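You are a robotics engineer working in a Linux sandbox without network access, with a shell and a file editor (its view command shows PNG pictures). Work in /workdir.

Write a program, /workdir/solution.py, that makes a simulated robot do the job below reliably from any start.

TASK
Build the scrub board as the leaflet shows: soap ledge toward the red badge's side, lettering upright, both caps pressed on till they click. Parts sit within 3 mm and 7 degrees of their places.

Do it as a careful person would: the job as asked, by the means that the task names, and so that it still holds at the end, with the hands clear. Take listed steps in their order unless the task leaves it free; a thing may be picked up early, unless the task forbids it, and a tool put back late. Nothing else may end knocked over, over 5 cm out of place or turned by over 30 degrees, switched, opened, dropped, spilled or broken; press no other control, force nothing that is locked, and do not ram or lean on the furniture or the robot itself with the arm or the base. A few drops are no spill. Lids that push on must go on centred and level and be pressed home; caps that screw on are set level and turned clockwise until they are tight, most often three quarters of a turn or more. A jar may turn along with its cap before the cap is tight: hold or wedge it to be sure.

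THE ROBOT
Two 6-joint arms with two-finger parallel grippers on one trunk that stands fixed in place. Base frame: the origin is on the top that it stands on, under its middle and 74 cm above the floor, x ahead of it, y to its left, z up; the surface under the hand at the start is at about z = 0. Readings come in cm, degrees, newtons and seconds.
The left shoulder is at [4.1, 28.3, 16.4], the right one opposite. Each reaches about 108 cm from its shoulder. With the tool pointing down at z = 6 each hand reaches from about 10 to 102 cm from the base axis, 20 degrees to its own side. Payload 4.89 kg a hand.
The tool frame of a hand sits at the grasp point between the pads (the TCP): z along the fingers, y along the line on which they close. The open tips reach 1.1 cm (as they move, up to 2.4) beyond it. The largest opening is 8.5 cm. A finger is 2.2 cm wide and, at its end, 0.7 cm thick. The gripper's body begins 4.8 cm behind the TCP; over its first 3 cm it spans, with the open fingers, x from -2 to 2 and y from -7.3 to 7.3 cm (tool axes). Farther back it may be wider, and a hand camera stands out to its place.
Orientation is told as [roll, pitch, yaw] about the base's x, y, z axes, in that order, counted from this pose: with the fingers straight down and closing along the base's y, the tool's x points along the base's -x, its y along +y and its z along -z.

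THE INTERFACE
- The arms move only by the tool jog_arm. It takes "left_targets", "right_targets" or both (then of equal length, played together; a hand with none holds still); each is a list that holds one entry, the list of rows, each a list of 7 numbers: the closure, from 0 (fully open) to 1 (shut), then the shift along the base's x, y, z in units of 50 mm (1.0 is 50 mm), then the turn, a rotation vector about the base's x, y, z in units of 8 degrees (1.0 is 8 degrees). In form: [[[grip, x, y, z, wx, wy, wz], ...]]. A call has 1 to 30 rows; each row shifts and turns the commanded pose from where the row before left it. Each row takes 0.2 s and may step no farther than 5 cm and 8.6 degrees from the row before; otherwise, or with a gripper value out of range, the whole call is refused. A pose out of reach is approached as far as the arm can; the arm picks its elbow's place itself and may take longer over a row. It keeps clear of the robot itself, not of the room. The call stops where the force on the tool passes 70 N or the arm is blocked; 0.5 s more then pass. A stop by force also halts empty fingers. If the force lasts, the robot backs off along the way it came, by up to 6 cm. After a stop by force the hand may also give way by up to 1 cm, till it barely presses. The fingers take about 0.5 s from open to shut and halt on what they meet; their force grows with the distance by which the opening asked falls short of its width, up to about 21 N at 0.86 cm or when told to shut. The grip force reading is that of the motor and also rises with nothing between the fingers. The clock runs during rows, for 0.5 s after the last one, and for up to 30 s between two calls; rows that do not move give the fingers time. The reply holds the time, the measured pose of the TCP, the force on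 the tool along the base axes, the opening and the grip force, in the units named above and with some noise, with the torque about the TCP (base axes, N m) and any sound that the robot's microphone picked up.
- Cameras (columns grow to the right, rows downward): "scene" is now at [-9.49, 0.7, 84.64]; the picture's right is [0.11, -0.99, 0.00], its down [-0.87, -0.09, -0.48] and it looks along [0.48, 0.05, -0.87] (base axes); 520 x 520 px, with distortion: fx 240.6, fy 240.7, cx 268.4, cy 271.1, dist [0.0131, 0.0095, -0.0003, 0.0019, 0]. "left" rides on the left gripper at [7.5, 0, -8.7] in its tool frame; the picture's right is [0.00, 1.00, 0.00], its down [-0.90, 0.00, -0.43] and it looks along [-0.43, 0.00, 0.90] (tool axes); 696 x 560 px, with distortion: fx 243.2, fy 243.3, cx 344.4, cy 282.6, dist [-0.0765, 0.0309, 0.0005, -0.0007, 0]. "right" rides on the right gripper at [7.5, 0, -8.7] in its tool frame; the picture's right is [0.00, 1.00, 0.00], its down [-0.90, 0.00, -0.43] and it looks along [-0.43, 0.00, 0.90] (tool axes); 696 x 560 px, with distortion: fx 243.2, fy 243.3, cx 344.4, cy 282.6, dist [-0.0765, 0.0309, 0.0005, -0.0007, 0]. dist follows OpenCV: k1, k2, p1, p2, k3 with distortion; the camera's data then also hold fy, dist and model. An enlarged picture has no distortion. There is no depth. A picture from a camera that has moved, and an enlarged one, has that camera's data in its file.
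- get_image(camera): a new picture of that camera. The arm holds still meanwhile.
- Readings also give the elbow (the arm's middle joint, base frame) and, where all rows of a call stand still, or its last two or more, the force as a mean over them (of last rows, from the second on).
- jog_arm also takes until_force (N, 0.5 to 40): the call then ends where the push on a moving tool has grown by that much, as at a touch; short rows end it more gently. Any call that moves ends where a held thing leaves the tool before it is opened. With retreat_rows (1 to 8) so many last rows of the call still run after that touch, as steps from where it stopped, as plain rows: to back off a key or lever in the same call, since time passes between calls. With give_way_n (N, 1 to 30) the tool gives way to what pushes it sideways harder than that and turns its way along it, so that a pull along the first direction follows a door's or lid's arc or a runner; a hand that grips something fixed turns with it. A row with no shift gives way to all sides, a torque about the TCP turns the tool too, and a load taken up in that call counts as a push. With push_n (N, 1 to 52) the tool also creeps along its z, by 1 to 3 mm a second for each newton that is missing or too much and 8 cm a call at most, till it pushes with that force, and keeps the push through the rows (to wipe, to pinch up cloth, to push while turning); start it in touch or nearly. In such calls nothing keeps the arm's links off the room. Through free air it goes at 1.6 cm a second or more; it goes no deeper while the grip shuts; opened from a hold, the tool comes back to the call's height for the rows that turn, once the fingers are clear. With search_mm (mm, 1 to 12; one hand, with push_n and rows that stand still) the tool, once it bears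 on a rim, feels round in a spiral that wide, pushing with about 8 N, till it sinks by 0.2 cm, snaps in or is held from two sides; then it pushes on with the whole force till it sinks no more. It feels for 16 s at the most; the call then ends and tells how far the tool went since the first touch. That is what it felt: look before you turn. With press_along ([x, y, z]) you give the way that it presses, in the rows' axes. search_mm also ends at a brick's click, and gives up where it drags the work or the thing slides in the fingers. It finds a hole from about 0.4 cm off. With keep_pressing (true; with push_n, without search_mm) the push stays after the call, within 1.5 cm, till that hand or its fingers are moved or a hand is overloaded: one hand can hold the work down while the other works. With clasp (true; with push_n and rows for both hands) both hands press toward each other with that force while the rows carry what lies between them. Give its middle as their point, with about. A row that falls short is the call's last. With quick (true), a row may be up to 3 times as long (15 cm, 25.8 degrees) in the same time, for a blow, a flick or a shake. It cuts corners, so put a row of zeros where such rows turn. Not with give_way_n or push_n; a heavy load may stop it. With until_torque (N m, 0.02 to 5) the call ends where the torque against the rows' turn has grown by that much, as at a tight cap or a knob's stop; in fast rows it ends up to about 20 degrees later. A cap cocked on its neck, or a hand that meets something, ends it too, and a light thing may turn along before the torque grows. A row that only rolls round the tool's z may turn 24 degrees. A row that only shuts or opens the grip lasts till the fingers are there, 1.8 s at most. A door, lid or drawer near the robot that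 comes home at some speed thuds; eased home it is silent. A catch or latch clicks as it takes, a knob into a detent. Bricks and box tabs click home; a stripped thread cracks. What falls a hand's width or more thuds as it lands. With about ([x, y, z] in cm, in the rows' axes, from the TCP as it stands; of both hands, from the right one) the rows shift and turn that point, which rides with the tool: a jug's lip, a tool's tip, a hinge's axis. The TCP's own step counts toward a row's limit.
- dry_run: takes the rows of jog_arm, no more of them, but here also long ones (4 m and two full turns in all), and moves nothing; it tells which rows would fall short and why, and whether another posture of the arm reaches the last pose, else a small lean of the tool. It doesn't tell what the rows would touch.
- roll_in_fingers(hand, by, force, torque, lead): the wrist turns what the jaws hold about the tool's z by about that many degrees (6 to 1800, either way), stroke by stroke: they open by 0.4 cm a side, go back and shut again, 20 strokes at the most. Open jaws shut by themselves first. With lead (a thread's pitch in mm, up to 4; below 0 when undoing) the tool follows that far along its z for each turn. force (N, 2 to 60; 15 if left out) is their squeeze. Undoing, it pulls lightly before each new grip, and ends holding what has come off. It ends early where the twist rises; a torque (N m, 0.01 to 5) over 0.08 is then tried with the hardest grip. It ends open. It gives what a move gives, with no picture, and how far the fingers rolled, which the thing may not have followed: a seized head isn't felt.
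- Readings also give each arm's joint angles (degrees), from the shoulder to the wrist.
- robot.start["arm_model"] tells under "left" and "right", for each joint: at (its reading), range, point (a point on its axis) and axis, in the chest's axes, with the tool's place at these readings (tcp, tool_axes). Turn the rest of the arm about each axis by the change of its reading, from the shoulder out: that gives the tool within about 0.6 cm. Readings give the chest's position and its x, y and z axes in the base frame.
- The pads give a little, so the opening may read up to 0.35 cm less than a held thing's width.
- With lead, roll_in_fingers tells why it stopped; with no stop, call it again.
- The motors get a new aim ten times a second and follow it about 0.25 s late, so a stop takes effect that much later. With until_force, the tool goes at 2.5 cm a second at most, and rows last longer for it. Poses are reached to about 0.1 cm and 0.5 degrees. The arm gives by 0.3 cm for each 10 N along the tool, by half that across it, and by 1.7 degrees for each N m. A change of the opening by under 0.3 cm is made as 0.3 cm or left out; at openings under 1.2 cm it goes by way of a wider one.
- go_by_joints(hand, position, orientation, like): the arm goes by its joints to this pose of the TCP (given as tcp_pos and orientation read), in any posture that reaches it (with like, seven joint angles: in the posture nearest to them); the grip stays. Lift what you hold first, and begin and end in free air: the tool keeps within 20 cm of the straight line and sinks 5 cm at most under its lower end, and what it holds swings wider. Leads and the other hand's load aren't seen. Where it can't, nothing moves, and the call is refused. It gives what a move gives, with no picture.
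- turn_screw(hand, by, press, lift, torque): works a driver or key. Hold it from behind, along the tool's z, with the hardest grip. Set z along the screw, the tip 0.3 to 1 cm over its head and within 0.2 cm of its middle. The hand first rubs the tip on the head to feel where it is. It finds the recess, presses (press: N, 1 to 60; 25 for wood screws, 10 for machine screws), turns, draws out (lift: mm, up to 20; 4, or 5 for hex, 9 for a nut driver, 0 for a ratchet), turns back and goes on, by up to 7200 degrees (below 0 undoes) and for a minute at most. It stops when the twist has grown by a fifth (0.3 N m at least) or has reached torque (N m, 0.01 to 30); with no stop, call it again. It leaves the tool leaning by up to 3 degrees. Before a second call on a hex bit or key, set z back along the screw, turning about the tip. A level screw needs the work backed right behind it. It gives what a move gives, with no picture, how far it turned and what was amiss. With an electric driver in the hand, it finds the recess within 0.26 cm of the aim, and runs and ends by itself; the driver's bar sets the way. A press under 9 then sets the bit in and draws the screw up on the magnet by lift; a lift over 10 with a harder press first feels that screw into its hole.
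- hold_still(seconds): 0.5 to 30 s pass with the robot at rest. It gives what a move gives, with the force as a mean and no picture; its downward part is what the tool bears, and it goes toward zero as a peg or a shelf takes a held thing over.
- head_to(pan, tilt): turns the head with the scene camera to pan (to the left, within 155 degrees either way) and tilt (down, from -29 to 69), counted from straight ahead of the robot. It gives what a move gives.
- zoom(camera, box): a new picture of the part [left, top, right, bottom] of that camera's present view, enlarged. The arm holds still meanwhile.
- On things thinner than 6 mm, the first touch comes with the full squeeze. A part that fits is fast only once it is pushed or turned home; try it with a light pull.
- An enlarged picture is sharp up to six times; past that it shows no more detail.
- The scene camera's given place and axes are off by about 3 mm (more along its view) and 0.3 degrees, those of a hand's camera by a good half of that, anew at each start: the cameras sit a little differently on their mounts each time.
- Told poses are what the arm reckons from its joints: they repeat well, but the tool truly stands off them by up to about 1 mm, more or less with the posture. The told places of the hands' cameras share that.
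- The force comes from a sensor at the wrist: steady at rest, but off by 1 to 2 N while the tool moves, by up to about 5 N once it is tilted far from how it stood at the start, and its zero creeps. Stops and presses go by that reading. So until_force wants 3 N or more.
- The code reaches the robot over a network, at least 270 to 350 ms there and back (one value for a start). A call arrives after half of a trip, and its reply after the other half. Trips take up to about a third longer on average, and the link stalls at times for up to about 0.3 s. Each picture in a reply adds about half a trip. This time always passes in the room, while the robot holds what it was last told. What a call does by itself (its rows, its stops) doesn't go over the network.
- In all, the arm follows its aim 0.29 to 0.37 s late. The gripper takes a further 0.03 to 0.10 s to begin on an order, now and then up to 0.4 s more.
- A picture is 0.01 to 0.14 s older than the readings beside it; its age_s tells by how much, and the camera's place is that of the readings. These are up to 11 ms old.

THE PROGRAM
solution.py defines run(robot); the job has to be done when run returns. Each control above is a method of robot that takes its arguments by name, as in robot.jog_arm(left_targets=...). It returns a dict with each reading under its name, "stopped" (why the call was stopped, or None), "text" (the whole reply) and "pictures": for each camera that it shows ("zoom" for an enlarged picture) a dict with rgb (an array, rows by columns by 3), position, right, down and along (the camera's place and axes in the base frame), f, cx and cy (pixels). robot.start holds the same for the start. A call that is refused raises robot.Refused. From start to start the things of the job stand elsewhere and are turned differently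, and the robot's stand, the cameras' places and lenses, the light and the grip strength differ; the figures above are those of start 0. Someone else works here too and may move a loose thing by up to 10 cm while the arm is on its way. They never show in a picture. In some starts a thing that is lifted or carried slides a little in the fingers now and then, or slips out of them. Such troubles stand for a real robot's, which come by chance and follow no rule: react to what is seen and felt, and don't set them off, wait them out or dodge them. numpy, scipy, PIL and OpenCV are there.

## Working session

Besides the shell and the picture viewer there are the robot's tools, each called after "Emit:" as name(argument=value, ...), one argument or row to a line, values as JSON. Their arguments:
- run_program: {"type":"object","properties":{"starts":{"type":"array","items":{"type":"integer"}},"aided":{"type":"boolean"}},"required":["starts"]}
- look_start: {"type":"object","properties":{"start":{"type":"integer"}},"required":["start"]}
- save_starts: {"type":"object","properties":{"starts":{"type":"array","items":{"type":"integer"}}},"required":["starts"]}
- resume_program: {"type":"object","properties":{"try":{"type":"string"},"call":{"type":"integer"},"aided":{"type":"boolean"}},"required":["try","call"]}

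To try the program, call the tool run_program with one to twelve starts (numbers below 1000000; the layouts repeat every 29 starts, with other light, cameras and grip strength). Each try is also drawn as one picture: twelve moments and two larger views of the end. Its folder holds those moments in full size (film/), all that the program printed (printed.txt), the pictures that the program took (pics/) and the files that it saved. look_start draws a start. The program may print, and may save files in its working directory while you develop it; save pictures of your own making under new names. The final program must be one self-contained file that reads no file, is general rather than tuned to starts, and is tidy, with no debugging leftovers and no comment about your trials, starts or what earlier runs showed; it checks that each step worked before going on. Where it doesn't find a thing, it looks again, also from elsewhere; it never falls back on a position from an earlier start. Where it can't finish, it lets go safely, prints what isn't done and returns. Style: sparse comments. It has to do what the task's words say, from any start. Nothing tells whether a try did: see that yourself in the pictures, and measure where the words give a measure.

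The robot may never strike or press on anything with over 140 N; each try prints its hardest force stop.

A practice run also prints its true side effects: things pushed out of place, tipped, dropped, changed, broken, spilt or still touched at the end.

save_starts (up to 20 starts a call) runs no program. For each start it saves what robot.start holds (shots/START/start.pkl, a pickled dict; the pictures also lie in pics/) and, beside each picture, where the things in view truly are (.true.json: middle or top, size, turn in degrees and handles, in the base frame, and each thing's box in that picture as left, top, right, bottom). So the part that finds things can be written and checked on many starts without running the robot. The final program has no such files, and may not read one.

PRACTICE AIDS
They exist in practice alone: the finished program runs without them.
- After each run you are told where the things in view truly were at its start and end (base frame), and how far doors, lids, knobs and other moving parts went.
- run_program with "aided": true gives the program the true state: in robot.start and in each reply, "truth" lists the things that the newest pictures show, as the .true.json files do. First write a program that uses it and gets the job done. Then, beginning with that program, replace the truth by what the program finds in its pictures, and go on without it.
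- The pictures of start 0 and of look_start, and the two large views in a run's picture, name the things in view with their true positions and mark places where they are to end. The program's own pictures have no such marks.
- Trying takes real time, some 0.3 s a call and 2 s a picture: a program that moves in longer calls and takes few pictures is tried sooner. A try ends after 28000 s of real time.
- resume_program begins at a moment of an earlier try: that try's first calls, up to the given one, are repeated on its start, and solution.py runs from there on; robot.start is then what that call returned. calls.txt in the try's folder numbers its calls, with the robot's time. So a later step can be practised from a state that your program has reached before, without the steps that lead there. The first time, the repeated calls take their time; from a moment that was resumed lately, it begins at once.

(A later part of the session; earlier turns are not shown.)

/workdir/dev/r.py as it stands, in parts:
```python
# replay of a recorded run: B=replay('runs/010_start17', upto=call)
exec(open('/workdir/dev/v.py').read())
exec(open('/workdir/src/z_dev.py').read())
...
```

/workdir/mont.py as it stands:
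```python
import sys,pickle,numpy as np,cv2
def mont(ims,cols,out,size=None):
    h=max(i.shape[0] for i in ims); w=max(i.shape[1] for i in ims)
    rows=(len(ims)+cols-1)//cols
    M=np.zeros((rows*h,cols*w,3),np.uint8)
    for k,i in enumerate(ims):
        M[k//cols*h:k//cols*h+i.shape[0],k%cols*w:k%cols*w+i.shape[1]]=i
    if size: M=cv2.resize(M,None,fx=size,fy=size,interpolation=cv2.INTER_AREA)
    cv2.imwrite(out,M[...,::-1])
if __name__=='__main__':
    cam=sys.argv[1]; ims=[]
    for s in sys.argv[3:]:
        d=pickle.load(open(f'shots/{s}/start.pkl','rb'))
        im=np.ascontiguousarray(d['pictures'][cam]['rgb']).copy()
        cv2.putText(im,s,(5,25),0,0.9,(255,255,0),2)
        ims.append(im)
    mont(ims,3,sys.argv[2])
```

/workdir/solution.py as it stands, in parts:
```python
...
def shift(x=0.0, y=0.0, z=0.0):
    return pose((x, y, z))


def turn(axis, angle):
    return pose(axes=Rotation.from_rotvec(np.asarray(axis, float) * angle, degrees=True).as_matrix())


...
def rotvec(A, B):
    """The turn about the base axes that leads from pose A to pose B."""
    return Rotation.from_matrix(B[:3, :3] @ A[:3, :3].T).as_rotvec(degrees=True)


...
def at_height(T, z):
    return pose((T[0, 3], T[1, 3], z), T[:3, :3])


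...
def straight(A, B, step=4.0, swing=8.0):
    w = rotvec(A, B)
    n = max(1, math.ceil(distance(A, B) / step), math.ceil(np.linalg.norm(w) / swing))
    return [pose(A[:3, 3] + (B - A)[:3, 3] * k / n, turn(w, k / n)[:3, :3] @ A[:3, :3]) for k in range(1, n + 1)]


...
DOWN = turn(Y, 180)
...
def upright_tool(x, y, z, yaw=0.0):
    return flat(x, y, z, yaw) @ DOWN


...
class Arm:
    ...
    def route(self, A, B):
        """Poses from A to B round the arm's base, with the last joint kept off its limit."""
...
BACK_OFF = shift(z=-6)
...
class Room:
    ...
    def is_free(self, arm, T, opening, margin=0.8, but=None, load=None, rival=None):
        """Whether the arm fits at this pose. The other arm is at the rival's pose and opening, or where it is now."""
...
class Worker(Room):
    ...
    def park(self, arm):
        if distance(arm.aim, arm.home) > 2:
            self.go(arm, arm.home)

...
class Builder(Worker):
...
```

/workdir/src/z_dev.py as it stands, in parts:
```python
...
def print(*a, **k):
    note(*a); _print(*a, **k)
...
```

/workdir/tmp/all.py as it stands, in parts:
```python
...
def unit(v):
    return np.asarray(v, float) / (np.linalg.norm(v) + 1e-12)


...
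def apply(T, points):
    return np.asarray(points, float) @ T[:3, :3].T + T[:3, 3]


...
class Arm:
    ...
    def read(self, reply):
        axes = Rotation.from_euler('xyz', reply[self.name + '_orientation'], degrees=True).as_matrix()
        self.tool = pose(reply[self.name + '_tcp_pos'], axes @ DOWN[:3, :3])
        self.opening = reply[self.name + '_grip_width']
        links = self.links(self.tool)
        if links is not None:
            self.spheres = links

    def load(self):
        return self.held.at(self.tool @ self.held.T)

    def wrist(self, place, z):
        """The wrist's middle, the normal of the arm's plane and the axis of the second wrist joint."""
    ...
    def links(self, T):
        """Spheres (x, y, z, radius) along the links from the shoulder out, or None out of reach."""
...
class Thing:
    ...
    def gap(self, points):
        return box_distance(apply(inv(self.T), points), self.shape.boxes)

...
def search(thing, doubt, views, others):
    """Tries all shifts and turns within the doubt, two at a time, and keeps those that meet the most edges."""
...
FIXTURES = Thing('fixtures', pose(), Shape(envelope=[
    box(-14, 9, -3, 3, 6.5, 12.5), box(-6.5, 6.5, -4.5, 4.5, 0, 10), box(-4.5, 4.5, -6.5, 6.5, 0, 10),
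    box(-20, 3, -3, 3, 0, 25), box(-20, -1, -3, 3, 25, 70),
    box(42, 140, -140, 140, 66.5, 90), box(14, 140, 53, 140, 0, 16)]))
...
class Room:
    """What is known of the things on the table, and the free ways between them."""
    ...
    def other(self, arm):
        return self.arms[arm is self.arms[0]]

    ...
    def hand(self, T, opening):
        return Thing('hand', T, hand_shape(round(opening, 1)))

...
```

```bash
cd /workdir; cat runs/011_start17/log.txt | cut -c1-220; cat > dev/calls.py <<'E'
import pickle,sys,glob,numpy as np
d=sys.argv[1]; d=d if '/' in d else sorted(glob.glob(f'/workdir/runs/*_start{d}'))[-1]
L=pickle.load(open(d+'/log.pkl','rb'))
for i in range(int(sys.argv[2]),min(len(L),int(sys.argv[3])+1)):
    n,k,r=L[i]; h='left' if 'left_targets' in k or k.get('camera')=='left' else 'right'
    rows=np.array(k.get(h+'_targets',[[[0]*7]])[0])
    print(i,n[:3],h[0],len(rows),'g%.2f'%rows[-1,0],(rows[:,1:4].sum(0)*5).round(2),(rows[:,4:].sum(0)*8).round(1),{a:b for a,b in k.items() if 'targets' not in a and a not in('camera','box')} or '','->',r.get(h+'_tcp_pos'),r.get(h+'_orientation'),'F',r.get(h+'_contact_force'),'w',r.get(h+'_grip_width'),r['stopped'] or '')
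if len(sys.argv)>4: print(L[int(sys.argv[4])][2]['text'])
E
python3 dev/calls.py 17 36 46 45
```

```text
  #30 study_frame [frame 0.80 (37.09 2.96 0.93) ypr [90.  0.  0.], [view0, view1, view2, view3, view4, view5, view6, view7]] -> None frame 0.00 (37.09 2.96 0.93) ypr [-90.  -0.  -0.][[ 0.12 -0.16  0.01 -0.08  0.01  0.06]
  #30 survey [] -> None 
      board 0.67 (37.06 2.96 0.01) ypr [-90.1   0.    0. ]
      frame 0.00 (37.09 2.96 0.93) ypr [-90.  -0.  -0.]
      leaflet 0.88 (53.30 -26.98 0.45) ypr [-88.1  -0.1 -29.9]
      cap 0.97 (49.00 1.75 1.50) ypr [0. 0. 0.]
      cap 0.96 (31.50 0.00 1.50) ypr [0. 0. 0.]
      ledge 0.83 (46.58 -19.27 1.54) ypr [-89.9   0.1   0.8]
      wood 0.77 (42.42 25.18 1.91) ypr [90.  -0.   0.2]
      wood 0.70 (31.21 30.69 1.82) ypr [ 1.007e+02 -0.000e+00 -1.000e-01]
      wood 0.68 (37.36 -19.28 2.01) ypr [90.  -0.1  6.8]
      rail 0.74 (24.58 2.17 1.52) ypr [90.8 -0.  -0.1]
      panel 0.75 (48.11 25.15 3.08) ypr [90.1 -0.1  0. ]
      zinc 0.75 (25.26 32.49 1.86) ypr [88.7  0.   0.2]
      zinc 0.75 (37.17 30.98 1.87) ypr [103.5   0.    0.4]
      zinc 0.70 (31.87 -19.27 1.71) ypr [90.   0.   0.2]
      zinc 0.66 (26.25 -19.25 1.81) ypr [90.   0.   0.3]
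      doubted []
  #34 inspect [zinc 0.75 (25.26 32.49 1.86) ypr [88.7  0.   0.2]] -> [zinc 0.75 (25.37 32.49 1.87) ypr [88.8  0.1 -0.2], [view13, view14]] 
  #37 t=96 None | ["left hand out of reach, approached as far as the arm can: row 2 (row 2: the arm would meet the robot's body; short by 1.3 cm and 0.0 degrees)"] | z 8.74 F [0.1, 0.2, 0.0]
  #38 t=97 None | ["left hand out of reach, approached as far as the arm can: row 1 (row 1: the arm would meet the robot's body; short by 0.7 cm and 0.0 degrees)"] | z 8.74 F [0.0, 0.3, 0.3]
  #39 t=98 None | ["left hand out of reach, approached as far as the arm can: row 1 (row 1: the arm would meet the robot's body; short by 0.7 cm and 0.0 degrees)"] | z 8.74 F [0.1, 0.0, 0.3]
  #40 t=99 None | ["left hand out of reach, approached as far as the arm can: row 1 (row 1: the arm would meet the robot's body; short by 0.7 cm and 0.0 degrees)"] | z 8.74 F [0.1, 0.1, 0.3]
  #41 t=102 None | ["left hand out of reach, approached as far as the arm can: row 6 (row 6: the arm would meet the robot's body; short by 0.4 cm and 0.0 degrees)"] | z 6.95 F [0.5, 0.7, 0.2]
  #44 t=106 None | ["left hand out of reach, approached as far as the arm can: row 2 (row 2: the arm would meet the robot's body; short by 1.5 cm and 0.0 degrees)"] | z 8.40 F [0.4, 0.4, -0.4]
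Step 1: the grip on the zinc failed.
  #45 t=108 None | ["left hand out of reach, approached as far as the arm can: row 1 (row 1: the arm would meet the robot's body; short by 2.3 cm and 0.0 degrees)"] | z 8.40 F [0.2, 0.5, -0.3]
Step 1: the left arm was stopped: None.
  #46 t=109 None | ["left hand out of reach, approached as far as the arm can: row 1 (row 1: the arm would meet the robot's body; short by 1.9 cm and 0.0 degrees)"] | z 8.88 F [0.5, 0.5, -0.2]
At the end: the left arm was stopped: None.
Not done: zinc, zinc, zinc, zinc, wood, wood, wood, ledge, panel, rail, cap, cap
36 get l 1 g0.00 [0 0 0] [0 0 0]  -> None None F None w None 
37 jog l 2 g0.61 [-0.07  0.01 -2.51] [-0.1 -0.9  0. ]  -> [25.31, 34.78, 8.74] [-0.5, 0.1, 88.8] F [0.1, 0.2, 0.0] w 3.27 
38 jog l 2 g0.61 [ 0.    0.03 -1.43] [-0.1 -0.6  0. ]  -> [25.31, 34.78, 8.74] [-0.5, 0.1, 88.8] F [0.0, 0.3, 0.3] w 3.27 
39 jog l 2 g0.61 [ 0.    0.03 -1.43] [-0.1 -0.6  0. ]  -> [25.31, 34.78, 8.74] [-0.5, 0.1, 88.8] F [0.1, 0.0, 0.3] w 3.27 
40 jog l 2 g0.61 [ 0.    0.03 -1.43] [-0.1 -0.6  0. ]  -> [25.31, 34.78, 8.74] [-0.5, 0.1, 88.8] F [0.1, 0.1, 0.3] w 3.27 
41 jog l 9 g0.61 [ 0.03 -0.01 -3.5 ] [0. 0. 0.] {'until_force': 5} -> [25.31, 34.78, 6.95] [-0.5, 0.1, 88.8] F [0.5, 0.7, 0.2] w 3.27 
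42 jog l 1 g0.61 [-0.    0.    0.25] [0. 0. 0.]  -> [25.33, 34.79, 7.17] [-0.6, 0.1, 88.8] F [0.3, 0.4, -0.6] w 3.27 
43 jog l 3 g0.61 [0. 0. 0.] [0. 0. 0.]  -> [25.32, 34.79, 7.17] [-0.5, 0.1, 88.8] F [0.5, 0.5, -0.5] w 3.27 
44 jog l 4 g0.61 [-0.05  0.01  6.  ] [0. 0. 0.]  -> [25.28, 34.77, 8.4] [-0.5, 0.1, 88.8] F [0.4, 0.4, -0.4] w 3.27 
45 jog l 30 g0.00 [21.72 -4.77 25.1 ] [  0.5   0.4 -88.8]  -> [25.28, 34.77, 8.4] [-0.5, 0.1, 88.8] F [0.2, 0.5, -0.3] w 8.51 
46 jog l 26 g0.00 [12.72 10.22 25.1 ] [  0.5   0.4 -88.8]  -> [25.28, 34.77, 8.88] [-0.6, 0.1, 88.8] F [0.5, 0.5, -0.2] w 8.51 
time_s: 107.6
left_tcp_pos: [25.28, 34.77, 8.4]
left_orientation: [-0.5, 0.1, 88.8]
left_contact_force: [0.2, 0.5, -0.3]
left_ft_torque: [-0.07, 0.04, -0.03]
left_grip_width: 8.51
left_grip_force: 0.0
left_joint angles: [-20.5, -48.9, 0.0, 156.4, 108.0, 89.7, 68.3]
left_elbow: [-23.81, 30.09, 44.32]
left hand out of reach, approached as far as the arm can: row 1 (row 1: the arm would meet the robot's body; short by 2.3 cm and 0.0 degrees)
right_tcp_pos: [37.98, -45.11, 33.49]
right_orientation: [0.1, -0.1, 0.0]
right_contact_force: [0.4, 0.7, -0.3]
right_ft_torque: [-0.09, 0.06, 0.0]
right_grip_width: 8.51
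right_grip_force: 0.1
right_joint angles: [-30.3, -27.9, 0.0, 112.5, 84.6, 89.9, -30.3]
right_elbow: [-10.82, -31.4, 54.01]
left joints allow a turn about the tool's z of: [30.0, 0.0]
chest position: [0.0, -0.01, 16.4]
chest axes: [[1.0, 0.0, 0.0], [0.0, 1.0, 0.0], [0.0, 0.0, 1.0]]
head pan, tilt: [10.4, 63.8]
```

```bash
cd /workdir; cat src/[a-x]_*.py > solution.py; cat >> solution.py <<'E'

import pickle
def run(robot):
    B=Builder(robot); L,R=B.arms
    B.park(R); B.park(L)
    out=[]
    def probe(arm,poses):
        rows=[]; A=arm.aim
        for T in poses:
            rows.append([0.0,*map(float,(T-A)[:3,3]/5),*map(float,rotvec(A,T)/8)]); A=T
        try: return robot.dry_run(**{arm.name+'_targets':[rows]})['text']
        except robot.Refused as e: return 'REF '+str(e)
    for bearing in (-75,-45,-15,20):
        d=np.array([math.cos(math.radians(bearing)),math.sin(math.radians(bearing)),0])
        for z in (3.5,9,16,24,33):
            for yaw in (0,60,120,-60,-120):
                far=L.base*[1,1,0]+d*32+Z*z; near=L.base*[1,1,0]+d*15.2+Z*z
                a=bearing+30+yaw
                t=probe(L,[upright_tool(*(far*[1,1,0]+33.5*Z),a),upright_tool(*far,a),upright_tool(*near,a)])
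                out.append((bearing,z,yaw,t))
    pickle.dump(out,open('probe.pkl','wb'))
E
python3 -m py_compile solution.py
```

```text
(no output)
```

Emit:
run_program(
  starts=[17],
)

```text
start 17: the program ran to its end; ended at 47 s after 102 calls; force stops 0; side effects: none; picture: runs/012_start17/film.png
truly, at the start (base frame, cm): scrub board frame middle [37.1, 3.0, 14.0], turned -90.0 degrees; zinc slat middle [25.3, 32.5, 1.9], turned 89.0 degrees; zinc slat middle [31.9, -19.2, 1.9], turned -90.0 degrees; zinc slat middle [37.2, 31.0, 1.9], turned 104.0 degrees; zinc slat middle [26.3, -19.2, 1.9], turned -90.0 degrees; wooden slat middle [31.2, 30.7, 1.9], turned -79.0 degrees; wooden slat middle [37.5, -19.2, 1.9], turned -90.0 degrees; wooden slat middle [42.5, 25.2, 1.9], turned -90.0 degrees; soap ledge middle [45.4, -19.2, 1.9], turned -90.0 degrees; head panel middle [48.1, 25.2, 3.1], turned -90.0 degrees; crown rail middle [24.6, 2.2, 1.6], turned -89.0 degrees; dowel cap middle [48.9, 1.6, 2.0], turned 49.0 degrees; dowel cap middle [31.5, 0.0, 2.0], turned -90.0 degrees; scrubber parts board middle [37.1, 3.0, 0.9], turned -90.0 degrees; filter board middle [60.0, -2.0, 68.5], turned -90.0 degrees; scrub board leaflet middle [63.0, -26.6, 13.3], turned -88.0 degrees
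truly, at the end (base frame, cm): scrub board frame middle [37.1, 3.0, 14.0], turned -90.0 degrees; zinc slat middle [25.3, 32.5, 1.9], turned 89.0 degrees; zinc slat middle [31.9, -19.2, 1.9], turned -90.0 degrees; zinc slat middle [37.2, 31.0, 1.9], turned 104.0 degrees; zinc slat middle [26.3, -19.2, 1.9], turned -90.0 degrees; wooden slat middle [31.2, 30.7, 1.9], turned -79.0 degrees; wooden slat middle [37.5, -19.2, 1.9], turned -90.0 degrees; wooden slat middle [42.5, 25.2, 1.9], turned -90.0 degrees; soap ledge middle [45.4, -19.2, 1.9], turned -90.0 degrees; head panel middle [48.1, 25.2, 3.1], turned -90.0 degrees; crown rail middle [24.6, 2.2, 1.6], turned -89.0 degrees; dowel cap middle [48.9, 1.6, 2.0], turned 49.0 degrees; dowel cap middle [31.5, 0.0, 2.0], turned -90.0 degrees; folded orange t-shirt middle [35.1, 64.0, 3.1], turned -89.0 degrees; folded orange t-shirt middle [36.1, 64.4, 1.0], turned -91.0 degrees; scrub board leaflet middle [63.0, -26.6, 13.3], turned -88.0 degrees
```

```bash
cd /workdir; python3 - <<'E'
import pickle,re
o=pickle.load(open('runs/012_start17/probe.pkl','rb'))
print(o[0][3]); print(o[32][3])
import collections
for k in range(0,len(o),5):
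    print(o[k][:2],[ [(m[0],m[1][:14],round(15.2+float(m[2]),1),m[3]) for m in re.findall(r'row (\d): (?:the arm would meet )?([^;]*); short by ([\d.]+) cm and ([\d.]+)',t)] for *_,t in o[k:k+5]].__str__().replace("'",'').replace("the robots bo",'B').replace('"',''))
E
```

```text
left hand would fall short: row 3 (row 3: the arm would meet the robot's body; short by 9.2 cm and 0.0 degrees; no clear posture reaches the last pose from here; it does with the tool turned by [30.0, 0.0, 0.0] degrees about the base axes)
left hand would fall short: row 3 (row 3: the arm would meet the robot's body; short by 5.7 cm and 0.0 degrees; no clear posture reaches the last pose from here; it does with the tool turned by [29.0, 8.0, 0.0] degrees about the base axes)
(-75, 3.5) [[(3, B, 24.4, 0.0)], [(3, B, 24.4, 0.0)], [(3, B, 24.4, 0.0)], [(3, B, 24.4, 0.0)], [(3, B, 24.4, 0.0)]]
(-75, 9) [[(3, B, 22.4, 0.0)], [(3, B, 19.4, 0.0)], [(3, B, 20.9, 0.0)], [(3, B, 20.9, 0.0)], [(3, B, 19.3, 0.0)]]
(-75, 16) [[(3, B, 17.3, 0.0)], [(3, B, 18.5, 0.0)], [(3, B, 20.5, 0.0)], [(3, B, 20.5, 0.0)], [(3, B, 18.5, 0.0)]]
(-75, 24) [[], [], [(3, B, 17.0, 0.0)], [(3, B, 17.0, 0.0)], []]
(-75, 33) [[], [], [], [], []]
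(-45, 3.5) [[(3, B, 24.4, 0.0)], [(3, B, 24.4, 0.0)], [(3, B, 24.4, 0.0)], [(3, B, 24.4, 0.0)], [(3, B, 24.4, 0.0)]]
(-45, 9) [[(3, B, 22.4, 0.0)], [(3, B, 19.4, 0.0)], [(3, B, 20.9, 0.0)], [(3, B, 20.9, 0.0)], [(3, B, 19.3, 0.0)]]
(-45, 16) [[(3, B, 17.3, 0.0)], [(3, B, 18.5, 0.0)], [(3, B, 20.5, 0.0)], [(3, B, 20.5, 0.0)], [(3, B, 18.5, 0.0)]]
(-45, 24) [[], [], [(3, B, 17.0, 0.0)], [(3, B, 17.0, 0.0)], []]
(-45, 33) [[], [], [], [], []]
(-15, 3.5) [[(3, B, 24.4, 0.0)], [(3, B, 24.4, 0.0)], [(3, B, 24.4, 0.0)], [(3, B, 24.4, 0.0)], [(3, B, 24.4, 0.0)]]
(-15, 9) [[(3, B, 22.4, 0.0)], [(3, B, 19.4, 0.0)], [(3, B, 21.0, 0.0)], [(3, B, 21.0, 0.0)], [(3, B, 19.3, 0.0)]]
(-15, 16) [[(3, B, 17.3, 0.0)], [(3, B, 18.5, 0.0)], [(3, B, 20.5, 0.0)], [(3, B, 20.5, 0.0)], [(3, B, 18.5, 0.0)]]
(-15, 24) [[(3, B, 16.7, 0.0)], [(3, B, 16.7, 0.0)], [(3, B, 17.0, 0.0)], [(3, B, 17.0, 0.0)], [(3, B, 16.7, 0.0)]]
(-15, 33) [[(3, B, 16.7, 0.0)], [(3, B, 16.7, 0.0)], [(3, B, 16.7, 0.0)], [(3, B, 16.7, 0.0)], [(3, B, 16.7, 0.0)]]
(20, 3.5) [[(3, B, 24.4, 0.0)], [(3, B, 24.4, 0.0)], [(3, B, 24.4, 0.0)], [(3, B, 24.4, 0.0)], [(3, B, 24.4, 0.0)]]
(20, 9) [[(3, B, 22.4, 0.0)], [(3, B, 19.4, 0.0)], [(3, B, 21.0, 0.0)], [(3, B, 21.0, 0.0)], [(3, B, 19.3, 0.0)]]
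(20, 16) [[(3, B, 19.4, 0.0)], [(3, B, 19.5, 0.0)], [(3, B, 20.5, 0.0)], [(3, B, 20.5, 0.0)], [(3, B, 19.4, 0.0)]]
(20, 24) [[(3, B, 19.1, 0.0)], [(3, B, 19.1, 0.0)], [(3, B, 19.1, 0.0)], [(3, B, 19.1, 0.0)], [(3, B, 19.1, 0.0)]]
(20, 33) [[(3, B, 17.6, 0.0)], [(3, B, 17.6, 0.0)], [(3, B, 17.7, 0.0)], [(3, B, 17.6, 0.0)], [(3, B, 17.6, 0.0)]]
```

```bash
cd /workdir; cat src/[a-x]_*.py > solution.py; cat >> solution.py <<'E'

import pickle
def run(robot):
    B=Builder(robot); L,R=B.arms
    B.park(R); B.park(L)
    out=[]; rng=np.random.default_rng(int(abs(robot.start['left_tcp_pos'][0])*100))
    def rows_of(arm,poses,closure):
        rows=[]; A=arm.aim
        for T in poses:
            rows.append([closure,*map(float,(T-A)[:3,3]/5),*map(float,rotvec(A,T)/8)]); A=T
        return rows
    def lead(arm,T):
        top=at_height(T,33.5); p=arm.route(arm.aim,top)
        return None if p is None else p[3:-1:4]+[top,T]
    def dry(**k):
        try: return robot.dry_run(**k)['text']
        except robot.Refused as e: return 'REF '+str(e)
    def rand_axes():
        a=rng.uniform(0,2*np.pi); t=rng.choice([0,0,10,20,30,45])
        return turn([math.cos(a),math.sin(a),0],t)@upright_tool(0,0,0,rng.uniform(0,360))
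    n=0
    while n<330:
        mode=rng.choice(['own','mast','far'],p=[.4,.4,.2])
        z=rng.choice([3.5,3.5,3.5,7,12,20,30]); Q=rand_axes()
        if mode=='own':
            arm=L; b=math.radians(rng.uniform(-80,10)); d=np.array([math.cos(b),math.sin(b),0])
            A=shift(*(L.base*[1,1,0]+d*36+Z*z))@Q; E=shift(*-d*30)@A
        elif mode=='mast':
            arm=[L,R][rng.integers(2)]; b=math.radians(rng.uniform(-70,70)); d=np.array([math.cos(b),math.sin(b),0])
            A=shift(*(d*30+Z*z))@Q; E=shift(*-d*27)@A
        else:
            arm=R; b=math.radians(rng.uniform(-75,-20)); d=np.array([math.cos(b),math.sin(b),0])
            A=shift(*(L.base*[1,1,0]+d*36+Z*z))@Q; E=shift(*-d*28)@A
        if not B.is_free(arm,at_height(A,max(z,6)),3,1): continue
        p=lead(arm,A)
        if p is None: continue
        p=p+straight(A,E,3.0)
        if len(p)>30: continue
        n+=1
        out.append((mode,arm.name,p,dry(**{arm.name+'_targets':[rows_of(arm,p,0.6)]})))
    ho=[]
    for dx in (4.5,5.3,6,7,8,9.5):
        for cg in (0,180):
            for ct in (0,180):
                P=shift(40,0,30)
                g=P@turn(X,-45)@shift(-dx/2,0,1.9)@turn(Z,cg)@DOWN; t=P@turn(X,45)@shift(dx/2,0,1.5)@turn(Z,ct)@DOWN
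                pg=lead(L,g@BACK_OFF); pt=lead(R,shift(0,-12,3)@t@BACK_OFF)
                if pg is None or pt is None: continue
                pg+= [g]; m=max(len(pg),len(pt)); pg+=[pg[-1]]*(m-len(pg)); pt+=[pt[-1]]*(m-len(pt))
                pt+=[t@BACK_OFF,t]; pg+=[g,g]
                ho.append((dx,cg,ct,len(pg),dry(left_targets=[rows_of(L,pg,0.48)],right_targets=[rows_of(R,pt,0.62)])))
    pickle.dump((out,ho,robot.start),open('probe.pkl','wb'))
E
python3 -m py_compile solution.py
```

```text
(no output)
```

Emit:
run_program(
  starts=[17,3],
)

```text
start 17: the program ran to its end; ended at 152 s after 356 calls; force stops 0; side effects: none; picture: runs/013_start17/film.png
truly, at the start (base frame, cm): scrub board frame middle [37.1, 3.0, 14.0], turned -90.0 degrees; zinc slat middle [25.3, 32.5, 1.9], turned 89.0 degrees; zinc slat middle [31.9, -19.2, 1.9], turned -90.0 degrees; zinc slat middle [37.2, 31.0, 1.9], turned 104.0 degrees; zinc slat middle [26.3, -19.2, 1.9], turned -90.0 degrees; wooden slat middle [31.2, 30.7, 1.9], turned -79.0 degrees; wooden slat middle [37.5, -19.2, 1.9], turned -90.0 degrees; wooden slat middle [42.5, 25.2, 1.9], turned -90.0 degrees; soap ledge middle [45.4, -19.2, 1.9], turned -90.0 degrees; head panel middle [48.1, 25.2, 3.1], turned -90.0 degrees; crown rail middle [24.6, 2.2, 1.6], turned -89.0 degrees; dowel cap middle [48.9, 1.6, 2.0], turned 49.0 degrees; dowel cap middle [31.5, 0.0, 2.0], turned -90.0 degrees; scrubber parts board middle [37.1, 3.0, 0.9], turned -90.0 degrees; filter board middle [60.0, -2.0, 68.5], turned -90.0 degrees; scrub board leaflet middle [63.0, -26.6, 13.3], turned -88.0 degrees
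truly, at the end (base frame, cm): scrub board frame middle [37.1, 3.0, 14.0], turned -90.0 degrees; zinc slat middle [25.3, 32.5, 1.9], turned 89.0 degrees; zinc slat middle [31.9, -19.2, 1.9], turned -90.0 degrees; zinc slat middle [37.2, 31.0, 1.9], turned 104.0 degrees; zinc slat middle [26.3, -19.2, 1.9], turned -90.0 degrees; wooden slat middle [31.2, 30.7, 1.9], turned -79.0 degrees; wooden slat middle [37.5, -19.2, 1.9], turned -90.0 degrees; wooden slat middle [42.5, 25.2, 1.9], turned -90.0 degrees; soap ledge middle [45.4, -19.2, 1.9], turned -90.0 degrees; head panel middle [48.1, 25.2, 3.1], turned -90.0 degrees; crown rail middle [24.6, 2.2, 1.6], turned -89.0 degrees; dowel cap middle [48.9, 1.6, 2.0], turned 49.0 degrees; dowel cap middle [31.5, 0.0, 2.0], turned -90.0 degrees; folded orange t-shirt middle [35.1, 64.0, 3.1], turned -89.0 degrees; folded orange t-shirt middle [36.1, 64.4, 1.0], turned -91.0 degrees; scrub board leaflet middle [63.0, -26.6, 13.3], turned -88.0 degrees

start 3: the program ran to its end; ended at 125 s after 356 calls; force stops 0; side effects: none; picture: runs/013_start3/film.png
truly, at the start (base frame, cm): scrub board frame middle [37.4, 3.3, 14.0], turned -90.0 degrees; zinc slat middle [13.4, 28.5, 1.0], turned 8.0 degrees; zinc slat middle [32.1, -18.9, 1.9], turned -90.0 degrees; zinc slat middle [37.6, 25.5, 1.9], turned -90.0 degrees; zinc slat middle [26.5, -18.9, 1.9], turned -90.0 degrees; wooden slat middle [32.2, 25.5, 1.9], turned -90.0 degrees; wooden slat middle [37.7, -18.9, 1.9], turned -90.0 degrees; wooden slat middle [43.0, 25.4, 1.9], turned -90.0 degrees; soap ledge middle [45.6, -19.0, 1.9], turned -90.0 degrees; head panel middle [45.8, 29.4, 3.1], turned 90.0 degrees; crown rail middle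 [15.7, -6.9, 0.7], turned -101.0 degrees; dowel cap middle [54.7, 8.6, 1.1], turned 73.0 degrees; dowel cap middle [50.5, 13.0, 2.0], turned -66.0 degrees; scrubber parts board middle [37.4, 3.3, 0.9], turned -90.0 degrees
truly, at the end (base frame, cm): scrub board frame middle [37.4, 3.3, 14.0], turned -90.0 degrees; zinc slat middle [13.4, 28.5, 1.0], turned 8.0 degrees; zinc slat middle [32.1, -18.9, 1.9], turned -90.0 degrees; zinc slat middle [37.6, 25.5, 1.9], turned -90.0 degrees; zinc slat middle [26.5, -18.9, 1.9], turned -90.0 degrees; wooden slat middle [32.2, 25.5, 1.9], turned -90.0 degrees; wooden slat middle [37.7, -18.9, 1.9], turned -90.0 degrees; wooden slat middle [43.0, 25.4, 1.9], turned -90.0 degrees; soap ledge middle [45.6, -19.0, 1.9], turned -90.0 degrees; head panel middle [45.8, 29.4, 3.1], turned 90.0 degrees; crown rail middle [15.7, -6.9, 0.7], turned -101.0 degrees; dowel cap middle [54.7, 8.6, 1.1], turned 73.0 degrees; dowel cap middle [50.5, 13.0, 2.0], turned -66.0 degrees; folded orange t-shirt middle [35.1, 64.0, 3.1], turned -89.0 degrees; folded orange t-shirt middle [36.1, 64.4, 1.0], turned -91.0 degrees; scrub board leaflet middle [64.0, -28.8, 13.3], turned -93.0 degrees
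```

```bash
cd /workdir; cat > tmp/g1.py <<'E'
exec(open('dev/v.py').read())
import re
data=[]
for s in (17,3):
    out,ho,st=pickle.load(open(f'runs/013_start{s}/probe.pkl','rb'))
    R=Room(st)
    if s==17:
        for h in ho: print(h[:4],h[4][:150].replace('\n','|'))
        print(out[0][3][:600])
    for mode,name,p,t in out:
        m=re.search(r'row (\d+): ([^;]*); short by ([\d.]+) cm and ([\d.]+)',t)
        data.append((s,mode,name,p,m and (int(m[1]),m[2],float(m[3]),float(m[4])),t))
import collections
print(collections.Counter((d[1],d[4] and d[4][1], d[4] and len(d[3])-d[4][0]<10) for d in data))
pickle.dump(data,open('tmp/probes.pkl','wb'))
E
python3 tmp/g1.py
```

```text
(4.5, 0, 0, 8) every row is in reach
(4.5, 0, 180, 9) right hand would fall short: row 8, 9 (row 8: joint 6 at its end (1 is at the shoulder); short by 8.2 cm and 0.0 degrees; another posture of the arm r
(4.5, 180, 0, 12) every row is in reach
(4.5, 180, 180, 12) right hand would fall short: row 11, 12 (row 11: joint 6 at its end (1 is at the shoulder); short by 8.2 cm and 0.0 degrees; another posture of the ar
(5.3, 0, 0, 8) every row is in reach
(5.3, 0, 180, 9) right hand would fall short: row 8, 9 (row 8: joint 6 at its end (1 is at the shoulder); short by 8.2 cm and 0.0 degrees; another posture of the arm r
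(5.3, 180, 0, 12) every row is in reach
(5.3, 180, 180, 12) right hand would fall short: row 11, 12 (row 11: joint 6 at its end (1 is at the shoulder); short by 8.2 cm and 0.0 degrees; another posture of the ar
(6, 0, 0, 8) every row is in reach
(6, 0, 180, 9) right hand would fall short: row 8, 9 (row 8: joint 6 at its end (1 is at the shoulder); short by 8.3 cm and 0.0 degrees; another posture of the arm r
(6, 180, 0, 12) every row is in reach
(6, 180, 180, 12) right hand would fall short: row 11, 12 (row 11: joint 6 at its end (1 is at the shoulder); short by 8.3 cm and 0.0 degrees; another posture of the ar
(7, 0, 0, 8) every row is in reach
(7, 0, 180, 9) right hand would fall short: row 8, 9 (row 8: joint 6 at its end (1 is at the shoulder); short by 8.4 cm and 0.0 degrees; another posture of the arm r
(7, 180, 0, 12) every row is in reach
(7, 180, 180, 12) right hand would fall short: row 11, 12 (row 11: joint 6 at its end (1 is at the shoulder); short by 8.4 cm and 0.0 degrees; another posture of the ar
(8, 0, 0, 8) every row is in reach
(8, 0, 180, 9) right hand would fall short: row 8, 9 (row 8: joint 6 at its end (1 is at the shoulder); short by 8.4 cm and 0.0 degrees; another posture of the arm r
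(8, 180, 0, 12) every row is in reach
(8, 180, 180, 12) right hand would fall short: row 11, 12 (row 11: joint 6 at its end (1 is at the shoulder); short by 8.4 cm and 0.0 degrees; another posture of the ar
(9.5, 0, 0, 8) every row is in reach
(9.5, 0, 180, 9) right hand would fall short: row 8, 9 (row 8: joint 6 at its end (1 is at the shoulder); short by 8.4 cm and 0.0 degrees; another posture of the arm r
(9.5, 180, 0, 12) every row is in reach
(9.5, 180, 180, 12) right hand would fall short: row 11, 12 (row 11: joint 6 at its end (1 is at the shoulder); short by 8.4 cm and 0.0 degrees; another posture of the ar
right hand would fall short: row 13, 14, 15, 16, 17 (row 13: the arm would meet the other arm; short by 2.7 cm and 0.0 degrees; no clear posture reaches the last pose from here)
Counter({(np.str_('own'), "the arm would meet the robot's body", True): 248, (np.str_('mast'), "the arm would meet the robot's body", True): 164, (np.str_('far'), 'the arm would meet the other arm', True): 131, (np.str_('mast'), None, None): 36, (np.str_('own'), "the arm can't take that pose from this posture", True): 17, (np.str_('own'), 'joint 6 at its end (1 is at the shoulder)', True): 14, (np.str_('own'), "the arm would meet the robot's body", False): 13, (np.str_('mast'), 'joint 6 at its end (1 is at the shoulder)', True): 11, (np.str_('mast'), 'the arm would meet the other arm', True): 9, (np.str_('own'), None, None): 5, (np.str_('far'), 'the arm would meet the other arm', False): 4, (np.str_('far'), 'joint 6 at its end (1 is at the shoulder)', True): 2, (np.str_('mast'), "the arm would meet the robot's body", False): 2, (np.str_('far'), None, None): 2, (np.str_('mast'), 'the arm would meet the other arm', False): 1, (np.str_('far'), 'joint 3 at its end (1 is at the shoulder)',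 False): 1})
```

```bash
cd /workdir; cat > tmp/g2.py <<'E'
exec(open('dev/v.py').read())
data=pickle.load(open('tmp/probes.pkl','rb'))
st=pickle.load(open('shots/17/start.pkl','rb')); R=Room(st)
def segs(arm,T):
    w=arm.wrist(T[:3,3],T[:3,2])
    if w is None: return None
    middle,normal,axis=w
    ahead,inward=np.cross(normal,Z),-arm.side*normal
    second=middle-10*axis; first=second-12.7*inward
    r,h=(first-arm.base)@ahead,first[2]-arm.base[2]; span=math.hypot(r,h)
    if not 4<span<81.6: return None
    a=math.atan2(h,r)+math.acos((span**2+42.5**2-39.2**2)/(85*span))
    elbow=arm.base+42.5*(math.cos(a)*ahead+math.sin(a)*Z); b=arm.base; z=T[:3,2]
    return dict(col=(b-16*Z,b),sh=(b,b+13.8*inward),up=(b+13.8*inward,elbow+13.8*inward),el=(elbow+13.8*inward,elbow),fore=(elbow,first),w1=(first,second),w2=(second,middle),w3=(middle,middle+9*z),
        body=(middle+9*z,middle+17*z),fing=(middle+19*z,middle+25*z),link=tuple(apply(T,[[0,-5,-7],[0,5,-7]])),cam=tuple(apply(T,[[4,0,-10],[8,0,-10]])))
def sd(a,b):
    p=np.linspace(*a,25); d=b[1]-b[0]; t=np.clip((p-b[0])@d/(d@d),0,1)
    return np.linalg.norm(p-b[0]-t[:,None]*d,axis=1).min()
mast=dict(mbase=(np.array([0,0,0.]),np.array([0,0,8.])),mplate=(np.array([-10,0,10.]),np.array([6,0,10.])),mpost=(np.array([0,0,10.]),np.array([-13,0,53.])))
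mov=['el','fore','w1','w2','w3','body','fing','link','cam']
def feats(name,T):
    arm=R.arms[name=='right']; o=R.other(arm); S=segs(arm,T)
    if S is None: return None
    O=segs(o,o.home); f={}
    for m in mov:
        for k in ('col','sh','up'):
            if m not in('el','fore') or k!='up': f[m,k]=sd(S[m],S[k])
        if m in('w3','body','fing','link','cam'): f[m,'fore']=sd(S[m],S['fore'])
        for k in ('col','sh','up','fore','w1','w2','w3'): f[m,'o'+k]=sd(S[m],O[k])
        for k in mast: f[m,k]=sd(S[m],mast[k])
    return f
rows=[]
for s,mode,name,p,m,t in data:
    if m and 'meet' in m[1] and len(p)-m[0]<10:
        E,A=p[m[0]-1],p[m[0]-2]; Bd=shift(*unit((A-E)[:3,3])*m[2])@E
        f=feats(name,Bd)
        if f: rows.append((s,mode,name,m[1],Bd,f))
keys=list(rows[0][5]); D=np.array([[r[5][k] for k in keys] for r in rows]); lo=np.percentile(D,1,axis=0)
left=np.ones(len(rows),bool)
for it in range(16):
    hit=(D<lo+0.5)&left[:,None]; k=hit.sum(0).argmax()
    print(keys[k],'thr %.1f min %.1f'%(lo[k],D[:,k].min()),hit[:,k].sum(),collections.Counter((str(rows[i][1]),rows[i][0]) for i in np.where(hit[:,k])[0])); left&=~hit[:,k]
print(left.sum(),len(rows),collections.Counter((str(rows[i][1]),rows[i][0]) for i in np.where(left)[0]))
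pickle.dump((rows,keys,D),open('tmp/bounds.pkl','wb'))
E
python3 tmp/g2.py
```

```text
('el', 'col') thr 42.5 min 42.5 545 Counter({('own', 3): 122, ('own', 17): 119, ('mast', 17): 87, ('mast', 3): 86, ('far', 17): 68, ('far', 3): 63})
('el', 'col') thr 42.5 min 42.5 0 Counter()
('el', 'col') thr 42.5 min 42.5 0 Counter()
('el', 'col') thr 42.5 min 42.5 0 Counter()
('el', 'col') thr 42.5 min 42.5 0 Counter()
('el', 'col') thr 42.5 min 42.5 0 Counter()
('el', 'col') thr 42.5 min 42.5 0 Counter()
('el', 'col') thr 42.5 min 42.5 0 Counter()
('el', 'col') thr 42.5 min 42.5 0 Counter()
('el', 'col') thr 42.5 min 42.5 0 Counter()
('el', 'col') thr 42.5 min 42.5 0 Counter()
('el', 'col') thr 42.5 min 42.5 0 Counter()
('el', 'col') thr 42.5 min 42.5 0 Counter()
('el', 'col') thr 42.5 min 42.5 0 Counter()
('el', 'col') thr 42.5 min 42.5 0 Counter()
('el', 'col') thr 42.5 min 42.5 0 Counter()
0 545 Counter()
```

```bash
cd /workdir; cat > tmp/g3.py <<'E'
import pickle,collections,numpy as np
rows,keys,D=pickle.load(open('tmp/bounds.pkl','rb'))
lo=np.percentile(D,1,axis=0); lo[(lo>19)|(D.std(0)<0.3)]=-9
left=np.ones(len(rows),bool)
for it in range(18):
    hit=(D<lo+0.6)&left[:,None]; k=hit.sum(0).argmax()
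    print(keys[k],'thr %.1f min %.1f'%(lo[k],D[:,k].min()),hit[:,k].sum(),dict(collections.Counter((str(rows[i][1]),rows[i][0]) for i in np.where(hit[:,k])[0]))); left&=~hit[:,k]
print(left.sum(),len(rows),collections.Counter((str(rows[i][1]),rows[i][0]) for i in np.where(left)[0]))
E
python3 tmp/g3.py
```

```text
('w1', 'up') thr 13.7 min 13.5 85 {('own', 17): 34, ('mast', 17): 3, ('own', 3): 44, ('mast', 3): 4}
('link', 'up') thr 11.2 min 10.9 31 {('own', 17): 19, ('own', 3): 12}
('link', 'mbase') thr 6.5 min 5.0 28 {('mast', 17): 14, ('mast', 3): 14}
('link', 'osh') thr 10.9 min 10.5 23 {('far', 17): 9, ('far', 3): 14}
('cam', 'osh') thr 10.1 min 9.8 22 {('far', 17): 13, ('far', 3): 9}
('cam', 'up') thr 10.3 min 10.2 21 {('own', 17): 10, ('own', 3): 11}
('cam', 'mpost') thr 3.7 min 3.3 21 {('mast', 17): 13, ('mast', 3): 8}
('body', 'oup') thr 12.1 min 10.2 15 {('far', 17): 11, ('far', 3): 3, ('mast', 3): 1}
('fing', 'mplate') thr 1.3 min 0.3 15 {('mast', 17): 4, ('mast', 3): 11}
('el', 'mpost') thr 9.5 min 8.5 12 {('own', 17): 6, ('own', 3): 6}
('w1', 'oup') thr 14.3 min 12.5 11 {('far', 17): 6, ('mast', 3): 1, ('far', 3): 4}
('w3', 'sh') thr 16.1 min 15.3 10 {('own', 17): 5, ('own', 3): 5}
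('w3', 'mpost') thr 7.3 min 6.7 9 {('mast', 17): 8, ('mast', 3): 1}
('fing', 'sh') thr 10.1 min 9.3 9 {('own', 17): 3, ('own', 3): 6}
('link', 'col') thr 13.8 min 12.7 8 {('own', 17): 4, ('own', 3): 4}
('w2', 'ow3') thr 18.6 min 12.7 7 {('far', 17): 2, ('far', 3): 5}
('w1', 'mpost') thr 9.6 min 6.8 6 {('mast', 17): 3, ('mast', 3): 3}
('fing', 'osh') thr 11.6 min 9.3 6 {('far', 17): 1, ('far', 3): 5}
206 545 Counter({('mast', 3): 43, ('mast', 17): 42, ('own', 17): 38, ('own', 3): 34, ('far', 17): 26, ('far', 3): 23})
```

```bash
cd /workdir; cat > tmp/g4.py <<'E'
exec(open('dev/v.py').read())
rows,keys,D=pickle.load(open('tmp/bounds.pkl','rb'))
st=pickle.load(open('shots/17/start.pkl','rb')); R=Room(st)
def ss(a,b): return (np.linalg.norm(a[:,None,:3]-b[:,:3],axis=2)-a[:,None,3]-b[:,3]).min()
out=[]
for s,mode,name,why,T,f in rows:
    arm=R.arms[name=='right']; o=R.other(arm); L=arm.links(T); O=o.links(o.home)
    if L is None: continue
    H=R.hand(T,3.3); pts=apply(T,H.shape.skin)
    hs=lambda S:(H.gap(S[:,:3])-S[:,3]).min()
    c=dict(ww=ss(L[34:],L[:18]),hw=hs(L[:22]),hf=hs(L[22:34]),wo=ss(L[8:],O),ho=hs(O),wm=(FIXTURES.gap(L[8:,:3])-L[8:,3]).min(),hm=FIXTURES.gap(pts).min(),fb=ss(L[22:34],L[:8]))
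    out.append((str(mode),why,T,c,name))
ks=list(out[0][3]); C=np.array([[o[3][k] for k in ks] for o in out]); print(len(out),ks)
print('low',np.percentile(C,[0,2,5],axis=0).round(1))
for th in ([4.5,4,1,4,4,1,.5,2],[5,5,2,5,5,1.5,1,3],[5.5,5,2,6,5,2,1,3],[6,6,2,6,6,2.5,1.5,4]):
    ex=(C-th).min(1); print(th,(ex>0).sum(),np.percentile(ex,[10,50,90,98]).round(1))
for o,e in zip(out,(C-[5,5,2,5,5,1.5,1,3]).min(1)):
    if e>0: print(o[0],o[4],o[1][-9:],o[2][:3,3].round(0),'z',o[2][:3,2].round(1),np.array(list(o[3].values())).round(1))
E
python3 tmp/g4.py | head -60
```

```text
538 ['ww', 'hw', 'hf', 'wo', 'ho', 'wm', 'hm', 'fb']
low [[ 2.4 -0.   0.5 -0.3 -2.1 -4.8 -4.1  2.1]
 [ 2.4  1.1  4.4  1.2 -0.  -2.8 -3.   2.2]
 [ 2.5  1.6  5.9  2.1  0.4 -2.  -2.9  2.2]]
[4.5, 4, 1, 4, 4, 1, 0.5, 2] 4 [-3.5 -2.4 -1.2 -0.5]
[5, 5, 2, 5, 5, 1.5, 1, 3] 0 [-4.4 -3.2 -2.1 -1.5]
[5.5, 5, 2, 6, 5, 2, 1, 3] 0 [-4.5 -3.3 -2.2 -1.5]
[6, 6, 2, 6, 6, 2.5, 1.5, 4] 0 [-5.3 -3.9 -3.  -2.4]
```

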